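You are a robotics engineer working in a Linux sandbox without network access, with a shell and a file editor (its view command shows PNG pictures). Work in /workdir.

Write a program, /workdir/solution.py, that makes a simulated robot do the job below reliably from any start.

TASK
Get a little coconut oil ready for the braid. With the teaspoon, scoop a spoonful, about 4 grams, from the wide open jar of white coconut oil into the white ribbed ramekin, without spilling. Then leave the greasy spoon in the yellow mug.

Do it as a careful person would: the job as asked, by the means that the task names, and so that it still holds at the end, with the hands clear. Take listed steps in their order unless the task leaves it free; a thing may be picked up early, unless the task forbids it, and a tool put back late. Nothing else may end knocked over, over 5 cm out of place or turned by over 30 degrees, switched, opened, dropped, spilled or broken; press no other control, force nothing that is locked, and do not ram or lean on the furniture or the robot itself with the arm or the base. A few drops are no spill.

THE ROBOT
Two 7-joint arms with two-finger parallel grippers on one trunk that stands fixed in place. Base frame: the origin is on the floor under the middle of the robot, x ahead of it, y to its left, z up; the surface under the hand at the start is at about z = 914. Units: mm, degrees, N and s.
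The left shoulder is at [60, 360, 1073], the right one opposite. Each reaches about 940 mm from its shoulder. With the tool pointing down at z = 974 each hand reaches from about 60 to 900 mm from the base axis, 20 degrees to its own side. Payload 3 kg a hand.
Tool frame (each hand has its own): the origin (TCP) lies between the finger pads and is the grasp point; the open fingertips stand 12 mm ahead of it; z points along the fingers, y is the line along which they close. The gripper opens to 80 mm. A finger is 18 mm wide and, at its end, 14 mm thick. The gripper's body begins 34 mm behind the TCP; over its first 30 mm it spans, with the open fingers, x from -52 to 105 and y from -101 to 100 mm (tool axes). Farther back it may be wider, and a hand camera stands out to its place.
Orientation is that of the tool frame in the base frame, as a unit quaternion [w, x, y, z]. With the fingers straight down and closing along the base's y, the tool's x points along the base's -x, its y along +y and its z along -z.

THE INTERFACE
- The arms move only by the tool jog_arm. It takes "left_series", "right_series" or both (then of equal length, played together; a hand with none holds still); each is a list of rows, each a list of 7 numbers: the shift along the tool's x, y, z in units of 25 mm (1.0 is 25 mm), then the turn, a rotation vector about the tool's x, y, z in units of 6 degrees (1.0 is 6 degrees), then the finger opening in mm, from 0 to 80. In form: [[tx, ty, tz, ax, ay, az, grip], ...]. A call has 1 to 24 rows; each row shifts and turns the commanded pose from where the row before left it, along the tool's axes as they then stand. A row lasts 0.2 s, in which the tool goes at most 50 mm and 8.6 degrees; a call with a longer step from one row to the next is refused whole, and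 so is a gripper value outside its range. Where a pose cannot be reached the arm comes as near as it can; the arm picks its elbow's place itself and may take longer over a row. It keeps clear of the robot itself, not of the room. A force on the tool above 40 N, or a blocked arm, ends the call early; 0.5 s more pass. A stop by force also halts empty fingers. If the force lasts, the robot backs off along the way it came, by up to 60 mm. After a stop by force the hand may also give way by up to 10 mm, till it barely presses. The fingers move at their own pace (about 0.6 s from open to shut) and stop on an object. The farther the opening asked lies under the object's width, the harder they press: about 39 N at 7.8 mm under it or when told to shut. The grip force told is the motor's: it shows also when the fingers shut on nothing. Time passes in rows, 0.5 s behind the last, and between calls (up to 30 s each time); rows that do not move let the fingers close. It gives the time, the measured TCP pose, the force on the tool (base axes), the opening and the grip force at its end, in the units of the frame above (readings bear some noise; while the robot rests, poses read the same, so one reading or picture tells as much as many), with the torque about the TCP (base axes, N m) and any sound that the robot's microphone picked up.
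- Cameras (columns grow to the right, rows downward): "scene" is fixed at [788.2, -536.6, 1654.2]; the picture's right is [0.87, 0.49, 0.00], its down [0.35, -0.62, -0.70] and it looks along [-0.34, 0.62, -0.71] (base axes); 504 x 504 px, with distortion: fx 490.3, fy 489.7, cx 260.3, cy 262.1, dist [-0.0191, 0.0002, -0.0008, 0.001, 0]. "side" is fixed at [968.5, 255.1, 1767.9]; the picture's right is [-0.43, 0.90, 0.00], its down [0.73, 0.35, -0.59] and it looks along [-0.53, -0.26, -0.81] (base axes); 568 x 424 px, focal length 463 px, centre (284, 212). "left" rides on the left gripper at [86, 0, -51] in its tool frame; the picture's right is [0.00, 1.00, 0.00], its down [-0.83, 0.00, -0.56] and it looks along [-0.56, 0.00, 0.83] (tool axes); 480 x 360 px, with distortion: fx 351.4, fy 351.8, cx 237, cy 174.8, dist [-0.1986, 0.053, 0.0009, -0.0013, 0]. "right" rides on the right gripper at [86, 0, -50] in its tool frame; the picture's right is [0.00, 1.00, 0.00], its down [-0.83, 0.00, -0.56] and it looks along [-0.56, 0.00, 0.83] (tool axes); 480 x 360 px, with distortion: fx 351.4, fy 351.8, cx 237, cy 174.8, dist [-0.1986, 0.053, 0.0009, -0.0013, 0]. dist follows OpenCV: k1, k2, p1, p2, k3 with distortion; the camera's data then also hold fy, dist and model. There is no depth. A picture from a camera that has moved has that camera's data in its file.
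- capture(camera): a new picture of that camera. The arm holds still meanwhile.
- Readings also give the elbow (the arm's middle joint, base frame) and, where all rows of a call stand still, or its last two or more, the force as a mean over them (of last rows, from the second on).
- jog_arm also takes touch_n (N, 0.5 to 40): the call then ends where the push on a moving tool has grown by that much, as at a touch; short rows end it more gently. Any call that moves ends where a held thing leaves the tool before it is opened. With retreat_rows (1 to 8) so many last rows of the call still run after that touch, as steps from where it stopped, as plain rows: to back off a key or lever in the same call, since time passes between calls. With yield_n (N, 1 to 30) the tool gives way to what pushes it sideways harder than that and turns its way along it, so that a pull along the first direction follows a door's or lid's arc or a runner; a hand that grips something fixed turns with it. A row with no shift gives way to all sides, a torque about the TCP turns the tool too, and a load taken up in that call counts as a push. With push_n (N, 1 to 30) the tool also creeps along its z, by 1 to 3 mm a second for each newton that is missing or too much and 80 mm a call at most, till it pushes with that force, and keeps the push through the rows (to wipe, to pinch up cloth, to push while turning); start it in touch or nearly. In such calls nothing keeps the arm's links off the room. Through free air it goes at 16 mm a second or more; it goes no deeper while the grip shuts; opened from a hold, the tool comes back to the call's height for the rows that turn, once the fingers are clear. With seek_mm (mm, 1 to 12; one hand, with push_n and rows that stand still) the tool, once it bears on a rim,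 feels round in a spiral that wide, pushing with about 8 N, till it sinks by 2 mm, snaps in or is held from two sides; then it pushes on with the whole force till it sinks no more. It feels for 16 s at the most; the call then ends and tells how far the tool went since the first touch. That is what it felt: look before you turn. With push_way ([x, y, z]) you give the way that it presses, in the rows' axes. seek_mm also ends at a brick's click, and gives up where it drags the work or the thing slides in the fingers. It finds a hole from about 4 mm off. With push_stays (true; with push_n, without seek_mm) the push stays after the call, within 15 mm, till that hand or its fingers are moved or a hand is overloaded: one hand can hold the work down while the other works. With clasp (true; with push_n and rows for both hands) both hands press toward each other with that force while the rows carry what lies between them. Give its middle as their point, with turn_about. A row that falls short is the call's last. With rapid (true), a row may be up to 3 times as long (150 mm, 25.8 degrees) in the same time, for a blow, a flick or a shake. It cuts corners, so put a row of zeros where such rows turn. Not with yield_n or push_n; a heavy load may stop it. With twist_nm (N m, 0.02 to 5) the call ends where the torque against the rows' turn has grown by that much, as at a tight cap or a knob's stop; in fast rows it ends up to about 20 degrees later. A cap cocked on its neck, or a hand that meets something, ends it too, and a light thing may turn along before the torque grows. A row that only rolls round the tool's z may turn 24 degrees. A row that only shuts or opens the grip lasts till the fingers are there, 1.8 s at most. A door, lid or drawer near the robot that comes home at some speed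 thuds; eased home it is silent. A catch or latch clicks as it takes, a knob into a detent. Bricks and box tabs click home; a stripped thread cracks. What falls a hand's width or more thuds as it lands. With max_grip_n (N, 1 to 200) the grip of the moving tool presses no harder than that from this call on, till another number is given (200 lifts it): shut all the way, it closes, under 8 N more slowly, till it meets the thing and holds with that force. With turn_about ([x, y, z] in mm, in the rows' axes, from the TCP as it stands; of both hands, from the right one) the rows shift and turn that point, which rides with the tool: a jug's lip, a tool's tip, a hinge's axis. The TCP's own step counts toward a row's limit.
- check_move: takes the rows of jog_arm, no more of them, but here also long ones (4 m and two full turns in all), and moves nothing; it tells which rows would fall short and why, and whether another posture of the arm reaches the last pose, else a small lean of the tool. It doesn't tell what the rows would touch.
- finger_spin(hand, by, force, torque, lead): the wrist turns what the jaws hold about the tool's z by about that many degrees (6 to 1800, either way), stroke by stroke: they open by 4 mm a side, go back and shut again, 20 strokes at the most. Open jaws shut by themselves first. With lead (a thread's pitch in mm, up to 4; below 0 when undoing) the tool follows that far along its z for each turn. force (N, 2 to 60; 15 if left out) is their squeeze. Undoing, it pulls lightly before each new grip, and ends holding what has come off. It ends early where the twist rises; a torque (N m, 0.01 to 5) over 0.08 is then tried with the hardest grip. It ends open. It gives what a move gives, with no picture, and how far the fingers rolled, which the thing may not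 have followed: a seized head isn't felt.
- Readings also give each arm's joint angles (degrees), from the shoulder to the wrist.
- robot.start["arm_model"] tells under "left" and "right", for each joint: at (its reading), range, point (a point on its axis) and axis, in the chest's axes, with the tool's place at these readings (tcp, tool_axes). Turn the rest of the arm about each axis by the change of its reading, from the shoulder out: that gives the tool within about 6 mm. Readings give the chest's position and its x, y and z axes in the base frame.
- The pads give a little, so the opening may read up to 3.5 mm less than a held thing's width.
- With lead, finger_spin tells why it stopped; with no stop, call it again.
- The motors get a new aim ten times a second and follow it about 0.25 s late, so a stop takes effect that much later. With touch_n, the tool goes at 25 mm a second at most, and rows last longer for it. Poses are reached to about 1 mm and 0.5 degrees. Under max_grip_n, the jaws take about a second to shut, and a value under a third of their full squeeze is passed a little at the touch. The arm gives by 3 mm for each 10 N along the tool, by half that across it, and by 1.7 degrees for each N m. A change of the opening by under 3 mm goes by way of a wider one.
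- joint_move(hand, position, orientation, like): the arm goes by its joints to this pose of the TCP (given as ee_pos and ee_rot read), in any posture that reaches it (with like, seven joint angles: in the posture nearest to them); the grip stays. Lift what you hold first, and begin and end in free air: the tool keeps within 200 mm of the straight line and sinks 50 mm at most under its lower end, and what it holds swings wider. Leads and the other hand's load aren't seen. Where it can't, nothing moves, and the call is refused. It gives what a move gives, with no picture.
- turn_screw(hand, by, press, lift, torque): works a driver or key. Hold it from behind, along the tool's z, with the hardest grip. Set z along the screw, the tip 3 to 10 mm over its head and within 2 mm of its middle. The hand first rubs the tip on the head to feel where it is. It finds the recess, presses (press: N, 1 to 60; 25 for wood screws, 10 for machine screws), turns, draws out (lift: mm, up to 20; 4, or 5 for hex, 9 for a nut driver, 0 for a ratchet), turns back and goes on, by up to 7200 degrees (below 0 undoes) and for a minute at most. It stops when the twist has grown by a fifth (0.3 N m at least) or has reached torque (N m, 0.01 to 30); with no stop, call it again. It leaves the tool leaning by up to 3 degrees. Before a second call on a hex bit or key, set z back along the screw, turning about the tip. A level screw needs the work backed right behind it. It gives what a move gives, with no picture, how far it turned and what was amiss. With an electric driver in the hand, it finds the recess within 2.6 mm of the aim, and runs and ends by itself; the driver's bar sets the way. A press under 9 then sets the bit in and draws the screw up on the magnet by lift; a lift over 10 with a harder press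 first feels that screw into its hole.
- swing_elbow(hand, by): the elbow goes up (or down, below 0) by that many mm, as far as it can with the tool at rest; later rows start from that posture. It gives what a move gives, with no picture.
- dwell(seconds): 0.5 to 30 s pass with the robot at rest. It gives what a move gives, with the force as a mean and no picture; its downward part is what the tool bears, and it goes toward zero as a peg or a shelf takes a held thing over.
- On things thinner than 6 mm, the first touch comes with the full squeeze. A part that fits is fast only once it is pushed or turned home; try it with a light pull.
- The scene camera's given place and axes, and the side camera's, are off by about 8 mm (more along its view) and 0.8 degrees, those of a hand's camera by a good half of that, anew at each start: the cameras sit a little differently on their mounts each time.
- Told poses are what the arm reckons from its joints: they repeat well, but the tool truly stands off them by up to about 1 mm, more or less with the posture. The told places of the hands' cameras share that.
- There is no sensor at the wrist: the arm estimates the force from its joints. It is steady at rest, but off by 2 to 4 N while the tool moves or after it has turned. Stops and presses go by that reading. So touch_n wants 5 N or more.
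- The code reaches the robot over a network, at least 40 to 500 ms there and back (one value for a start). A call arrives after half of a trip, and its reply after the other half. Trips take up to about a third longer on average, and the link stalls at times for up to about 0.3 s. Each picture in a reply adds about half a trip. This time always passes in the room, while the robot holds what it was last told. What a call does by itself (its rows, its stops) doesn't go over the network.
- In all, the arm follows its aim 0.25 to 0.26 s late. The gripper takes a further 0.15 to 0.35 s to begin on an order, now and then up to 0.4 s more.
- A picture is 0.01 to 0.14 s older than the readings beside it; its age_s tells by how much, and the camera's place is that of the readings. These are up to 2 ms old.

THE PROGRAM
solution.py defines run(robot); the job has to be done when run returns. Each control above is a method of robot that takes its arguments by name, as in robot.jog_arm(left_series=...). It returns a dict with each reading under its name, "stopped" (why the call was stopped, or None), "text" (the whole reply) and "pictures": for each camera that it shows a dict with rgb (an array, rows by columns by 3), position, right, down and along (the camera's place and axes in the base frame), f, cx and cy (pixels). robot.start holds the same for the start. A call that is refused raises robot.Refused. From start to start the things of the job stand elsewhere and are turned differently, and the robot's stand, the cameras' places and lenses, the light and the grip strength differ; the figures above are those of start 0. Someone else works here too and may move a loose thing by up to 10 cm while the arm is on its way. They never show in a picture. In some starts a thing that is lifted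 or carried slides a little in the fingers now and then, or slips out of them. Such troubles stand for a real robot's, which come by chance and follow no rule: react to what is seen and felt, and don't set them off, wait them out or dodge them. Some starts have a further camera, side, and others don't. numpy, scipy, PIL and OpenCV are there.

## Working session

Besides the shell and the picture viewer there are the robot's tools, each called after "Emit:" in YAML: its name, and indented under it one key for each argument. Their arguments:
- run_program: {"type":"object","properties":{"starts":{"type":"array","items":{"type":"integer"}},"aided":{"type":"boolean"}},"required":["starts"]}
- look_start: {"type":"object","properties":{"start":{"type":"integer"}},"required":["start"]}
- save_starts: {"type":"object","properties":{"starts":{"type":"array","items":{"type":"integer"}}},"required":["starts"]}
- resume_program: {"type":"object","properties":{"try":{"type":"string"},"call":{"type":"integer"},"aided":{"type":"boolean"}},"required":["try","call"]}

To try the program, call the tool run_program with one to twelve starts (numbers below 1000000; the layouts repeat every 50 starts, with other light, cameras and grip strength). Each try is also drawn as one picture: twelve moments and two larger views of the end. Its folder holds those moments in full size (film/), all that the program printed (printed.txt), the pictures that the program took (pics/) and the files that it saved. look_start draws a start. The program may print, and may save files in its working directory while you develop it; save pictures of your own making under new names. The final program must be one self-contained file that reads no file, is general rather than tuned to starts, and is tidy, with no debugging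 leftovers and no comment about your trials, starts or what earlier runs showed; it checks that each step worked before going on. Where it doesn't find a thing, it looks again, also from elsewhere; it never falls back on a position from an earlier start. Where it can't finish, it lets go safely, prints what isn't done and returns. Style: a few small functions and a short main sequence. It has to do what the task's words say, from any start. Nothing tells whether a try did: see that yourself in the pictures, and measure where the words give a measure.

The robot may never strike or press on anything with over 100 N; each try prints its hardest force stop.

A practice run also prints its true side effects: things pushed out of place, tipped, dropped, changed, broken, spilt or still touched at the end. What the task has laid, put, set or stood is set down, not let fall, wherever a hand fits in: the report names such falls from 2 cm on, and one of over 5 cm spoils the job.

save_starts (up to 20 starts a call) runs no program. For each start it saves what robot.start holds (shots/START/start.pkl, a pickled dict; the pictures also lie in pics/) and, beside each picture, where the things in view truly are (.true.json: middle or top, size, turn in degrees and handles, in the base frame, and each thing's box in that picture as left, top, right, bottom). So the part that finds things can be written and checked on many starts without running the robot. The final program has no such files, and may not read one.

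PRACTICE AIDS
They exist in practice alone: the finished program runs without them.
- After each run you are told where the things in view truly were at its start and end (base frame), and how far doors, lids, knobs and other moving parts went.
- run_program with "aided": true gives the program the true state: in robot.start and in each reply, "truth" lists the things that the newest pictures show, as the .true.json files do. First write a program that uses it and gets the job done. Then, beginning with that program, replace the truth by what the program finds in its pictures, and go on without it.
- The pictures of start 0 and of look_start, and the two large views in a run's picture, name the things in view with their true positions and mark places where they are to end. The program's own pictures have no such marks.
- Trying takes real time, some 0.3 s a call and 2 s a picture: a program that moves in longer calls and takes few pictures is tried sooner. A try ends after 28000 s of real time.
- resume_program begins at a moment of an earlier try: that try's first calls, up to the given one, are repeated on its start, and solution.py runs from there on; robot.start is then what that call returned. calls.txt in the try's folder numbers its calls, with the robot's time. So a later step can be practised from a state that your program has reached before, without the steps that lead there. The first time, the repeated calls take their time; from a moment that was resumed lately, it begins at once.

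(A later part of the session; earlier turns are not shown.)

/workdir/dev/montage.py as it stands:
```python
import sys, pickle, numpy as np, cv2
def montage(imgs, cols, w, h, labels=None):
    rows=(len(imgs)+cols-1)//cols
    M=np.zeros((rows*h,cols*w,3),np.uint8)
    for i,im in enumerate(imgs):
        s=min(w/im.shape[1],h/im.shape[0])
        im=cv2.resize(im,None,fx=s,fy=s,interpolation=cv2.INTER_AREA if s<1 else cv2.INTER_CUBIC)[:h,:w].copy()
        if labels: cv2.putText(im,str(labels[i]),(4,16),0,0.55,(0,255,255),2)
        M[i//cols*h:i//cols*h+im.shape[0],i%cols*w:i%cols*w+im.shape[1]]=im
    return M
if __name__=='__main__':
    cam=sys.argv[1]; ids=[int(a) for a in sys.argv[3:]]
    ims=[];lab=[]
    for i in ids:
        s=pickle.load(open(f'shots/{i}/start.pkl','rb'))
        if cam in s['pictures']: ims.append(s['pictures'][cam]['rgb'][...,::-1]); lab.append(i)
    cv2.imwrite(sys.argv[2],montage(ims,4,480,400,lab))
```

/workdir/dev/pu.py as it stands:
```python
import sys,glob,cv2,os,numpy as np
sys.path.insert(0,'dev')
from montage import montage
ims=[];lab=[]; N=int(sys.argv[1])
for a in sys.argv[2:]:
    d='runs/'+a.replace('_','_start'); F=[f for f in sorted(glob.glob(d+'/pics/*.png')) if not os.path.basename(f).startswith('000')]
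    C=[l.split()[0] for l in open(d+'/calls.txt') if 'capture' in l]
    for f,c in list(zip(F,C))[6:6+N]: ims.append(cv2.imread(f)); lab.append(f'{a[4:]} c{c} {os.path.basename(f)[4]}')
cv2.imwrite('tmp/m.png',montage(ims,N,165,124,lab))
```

View /workdir/tmp/m.png

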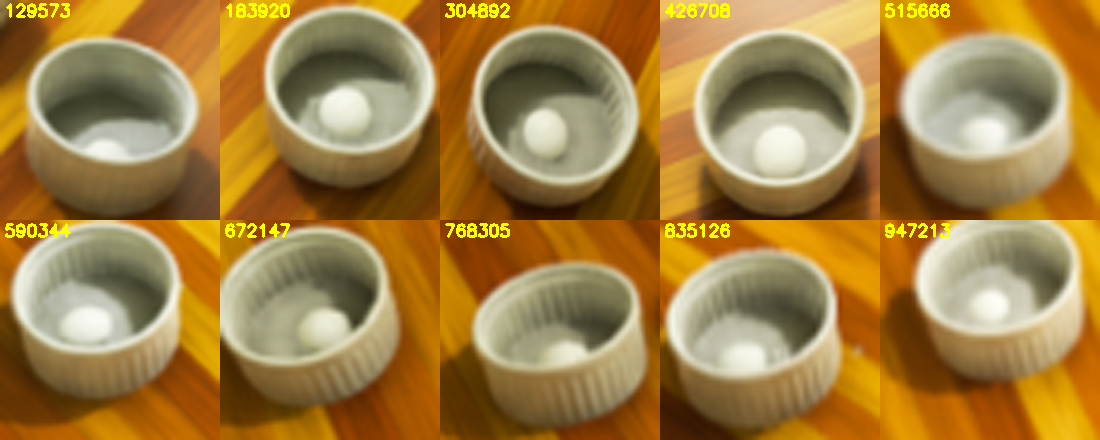

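View /workdir/tmp/e.png

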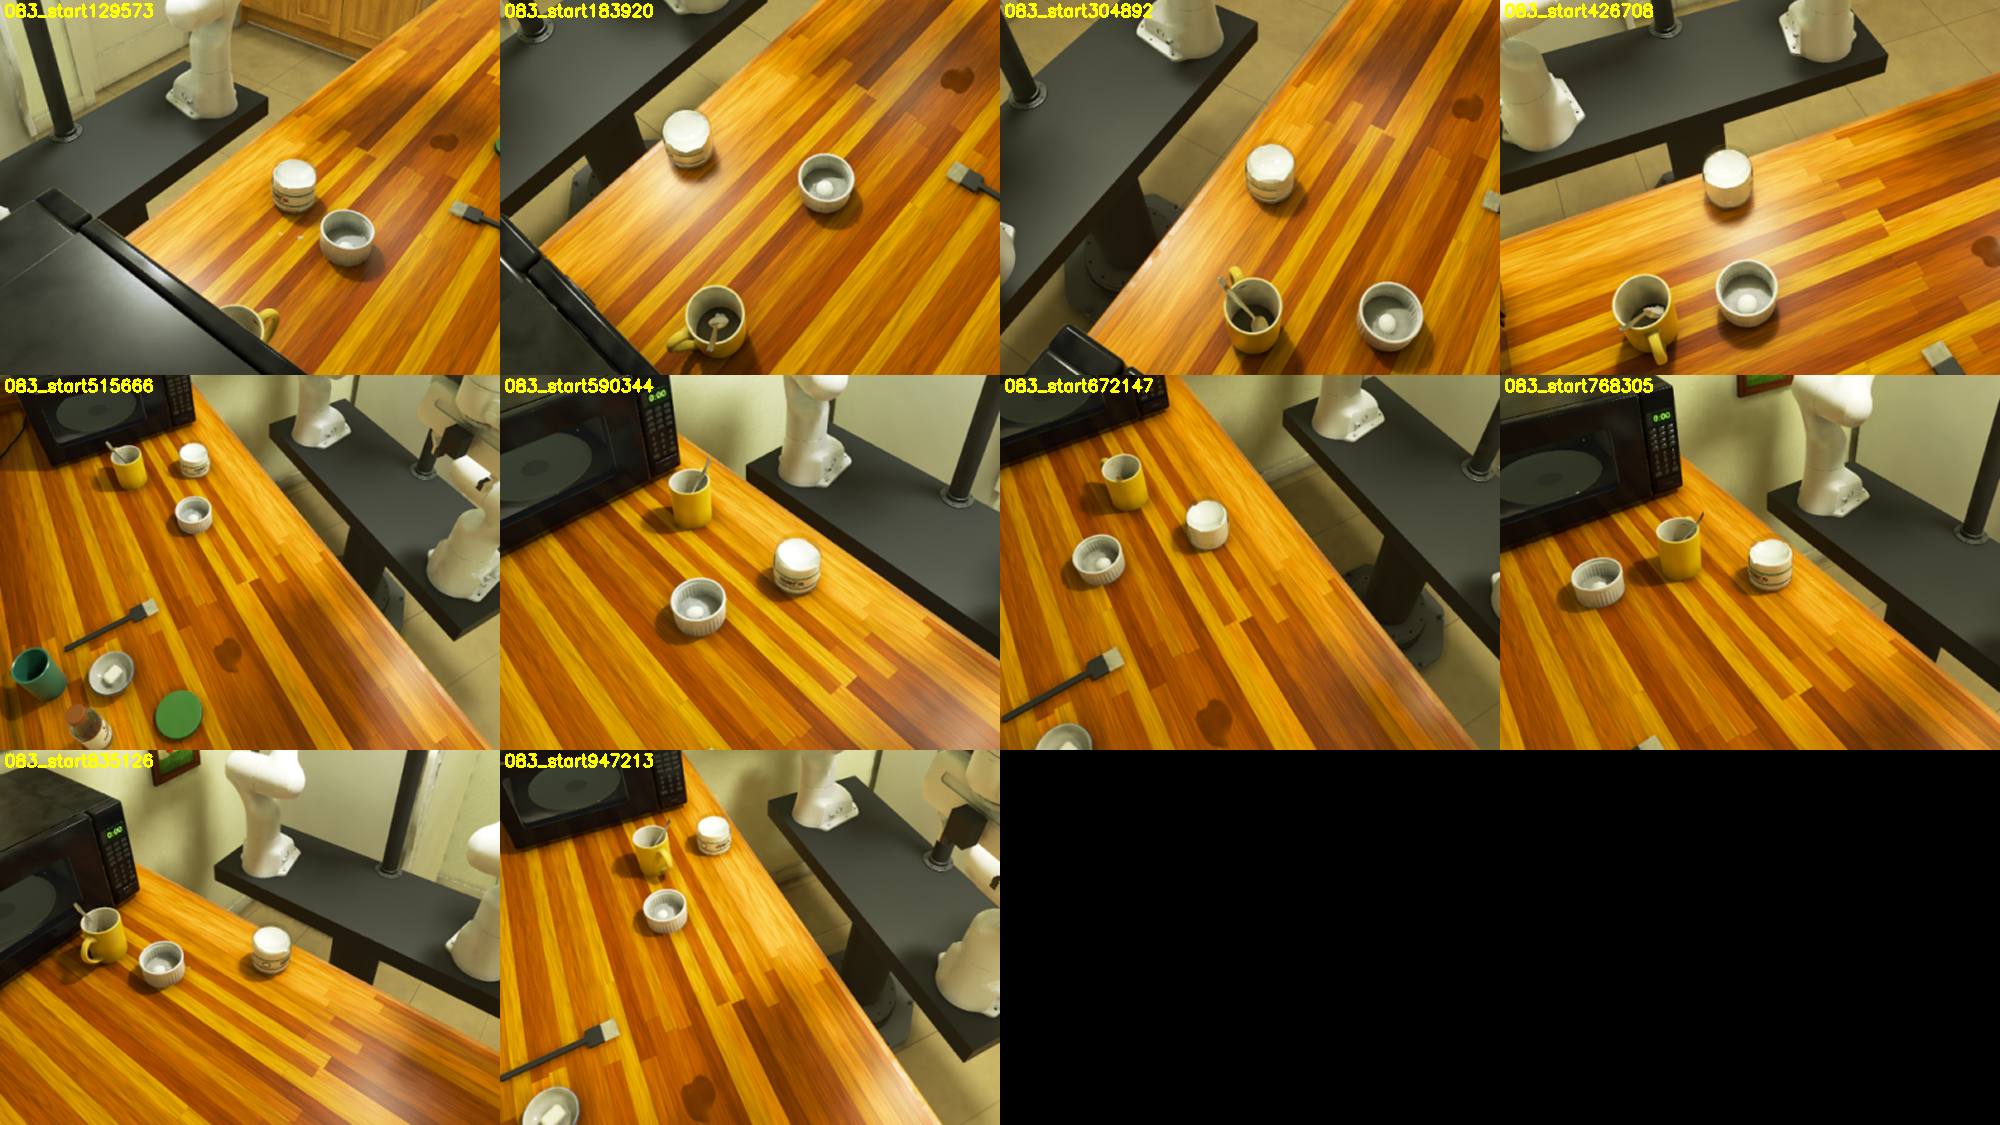

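View /workdir/tmp/f.png

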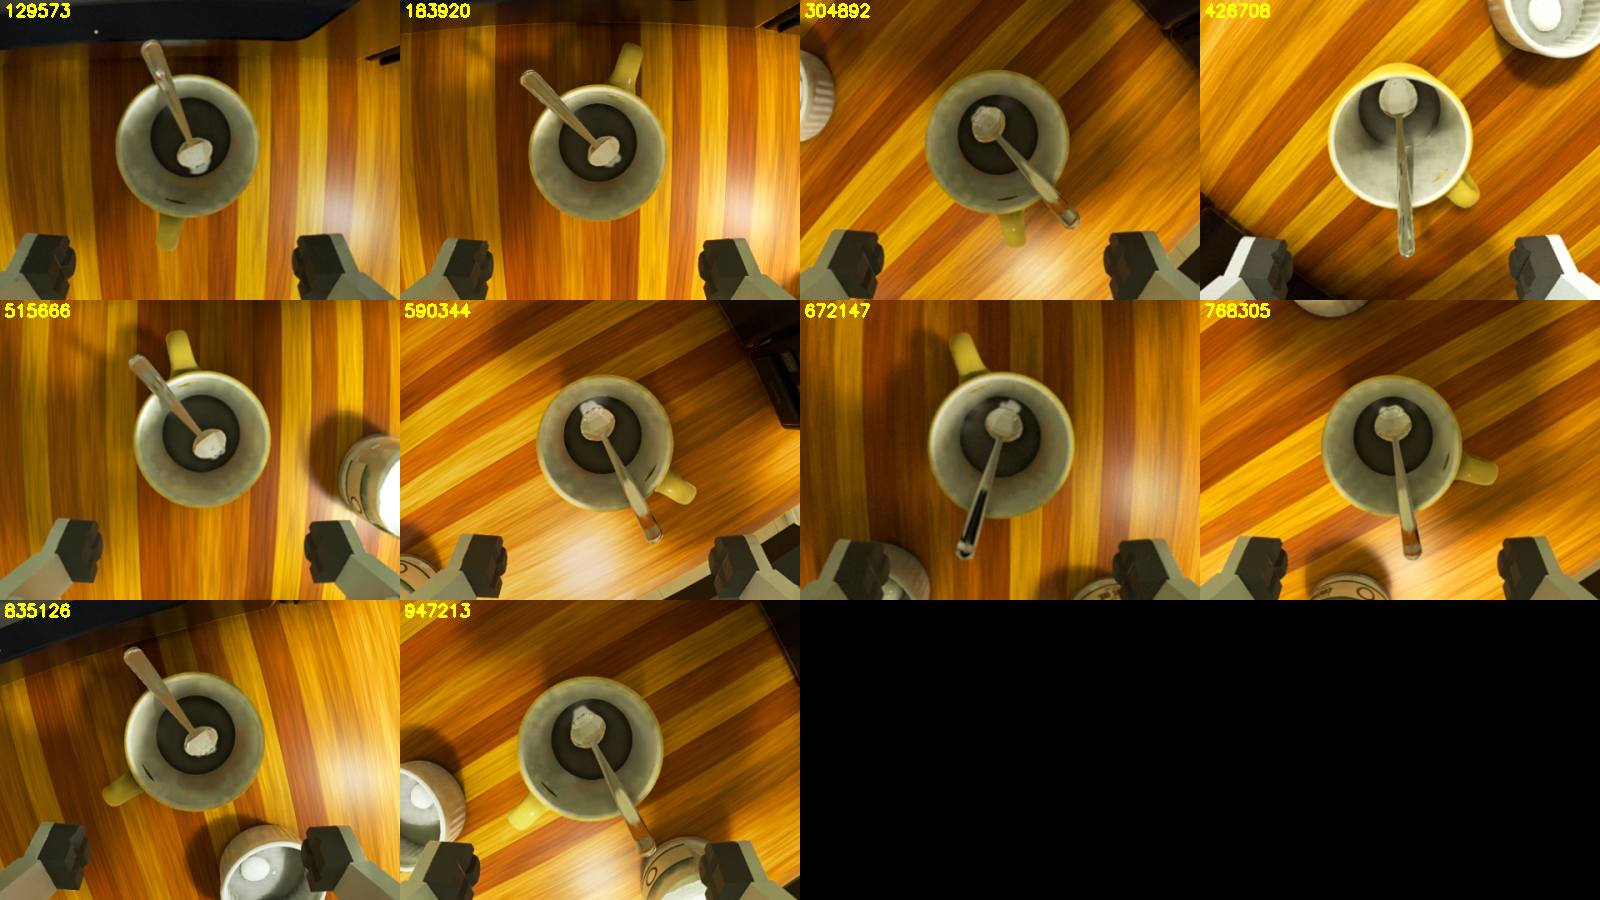

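```bash
cd /workdir; ls runs/083_start183920; awk '{$1="";$2="";print}' runs/083_start*/calls.txt | sort | uniq -c; python dev/pu.py 12 083_129573 083_183920 083_304892 083_426708 083_515666 083_590344 083_672147 083_768305 083_835126 083_947213; for d in runs/083_*; do echo $d $(grep -c capture $d/calls.txt) dips $(grep -c dwell $d/calls.txt) $(grep dwell $d/calls.txt | cut -d' ' -f1); done
```

```text
calls.txt
film
film.png
pics
printed.txt
solution.py
    277   s capture
    222   s check_move
     15   s dwell
    622   s jog_arm
     39   s swing_elbow
runs/083_start129573 22 dips 2 53 63
runs/083_start183920 49 dips 2 95 105
runs/083_start304892 32 dips 1 98
runs/083_start426708 24 dips 1 71
runs/083_start515666 24 dips 1 77
runs/083_start590344 25 dips 3 52 62 72
runs/083_start672147 19 dips 1 53
runs/083_start768305 24 dips 1 74
runs/083_start835126 30 dips 1 93
runs/083_start947213 28 dips 2 75 85
```

View /workdir/tmp/m.png

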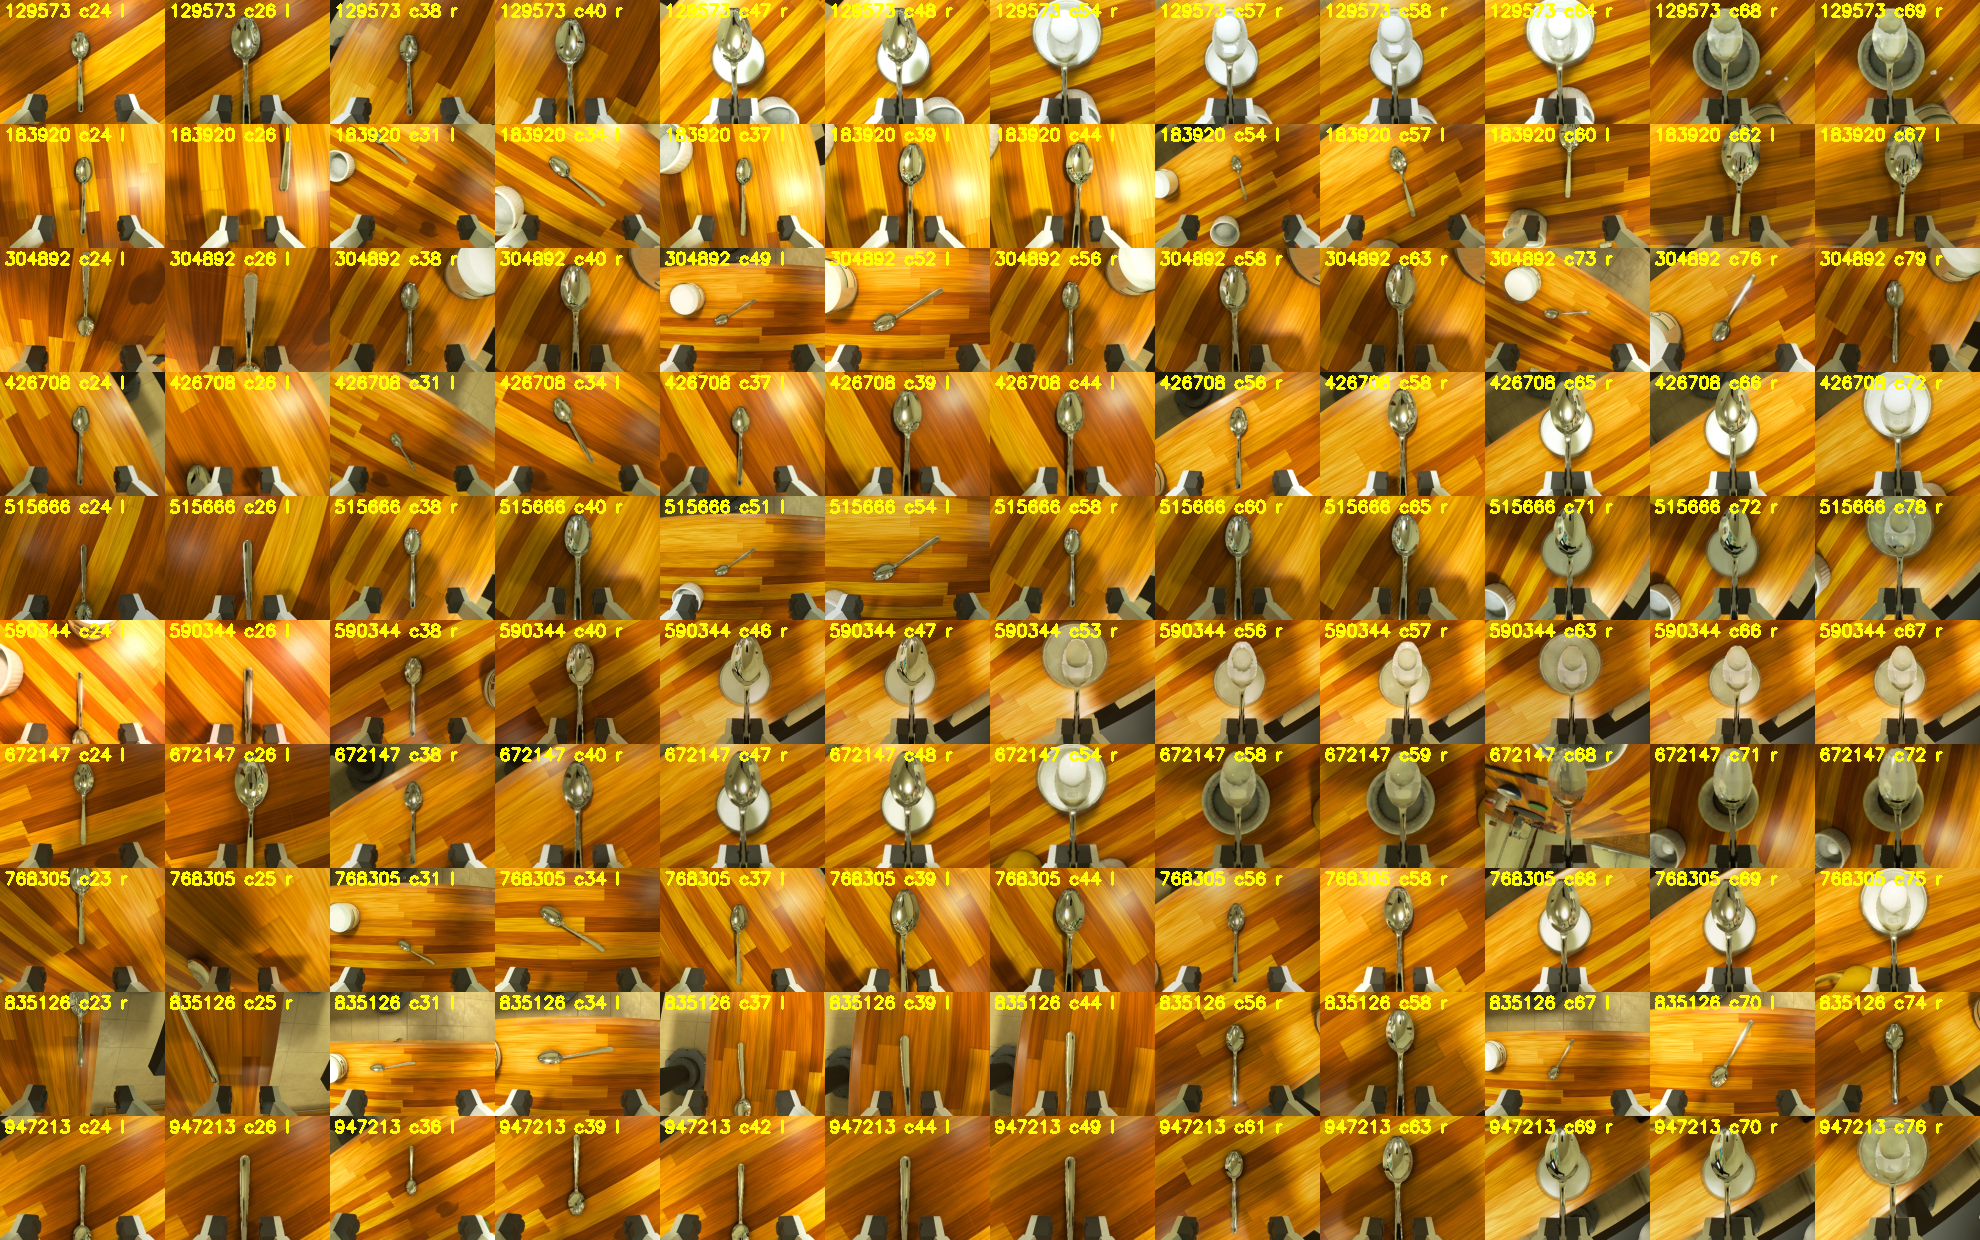

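```bash
cd /workdir; python - <<'EOF'
import sys,glob,cv2,os
sys.path.insert(0,'dev')
from montage import montage
d='runs/083_start183920'
F=[f for f in sorted(glob.glob(d+'/pics/*.png')) if not os.path.basename(f).startswith('000')]
C=[l.split()[0] for l in open(d+'/calls.txt') if 'capture' in l]
P=list(zip(F,C))[17:]
cv2.imwrite('tmp/m.png',montage([cv2.imread(f) for f,c in P],8,240,180,[f'c{c} {os.path.basename(f)[4]}' for f,c in P]))
EOF
```

```text
(no output)
```

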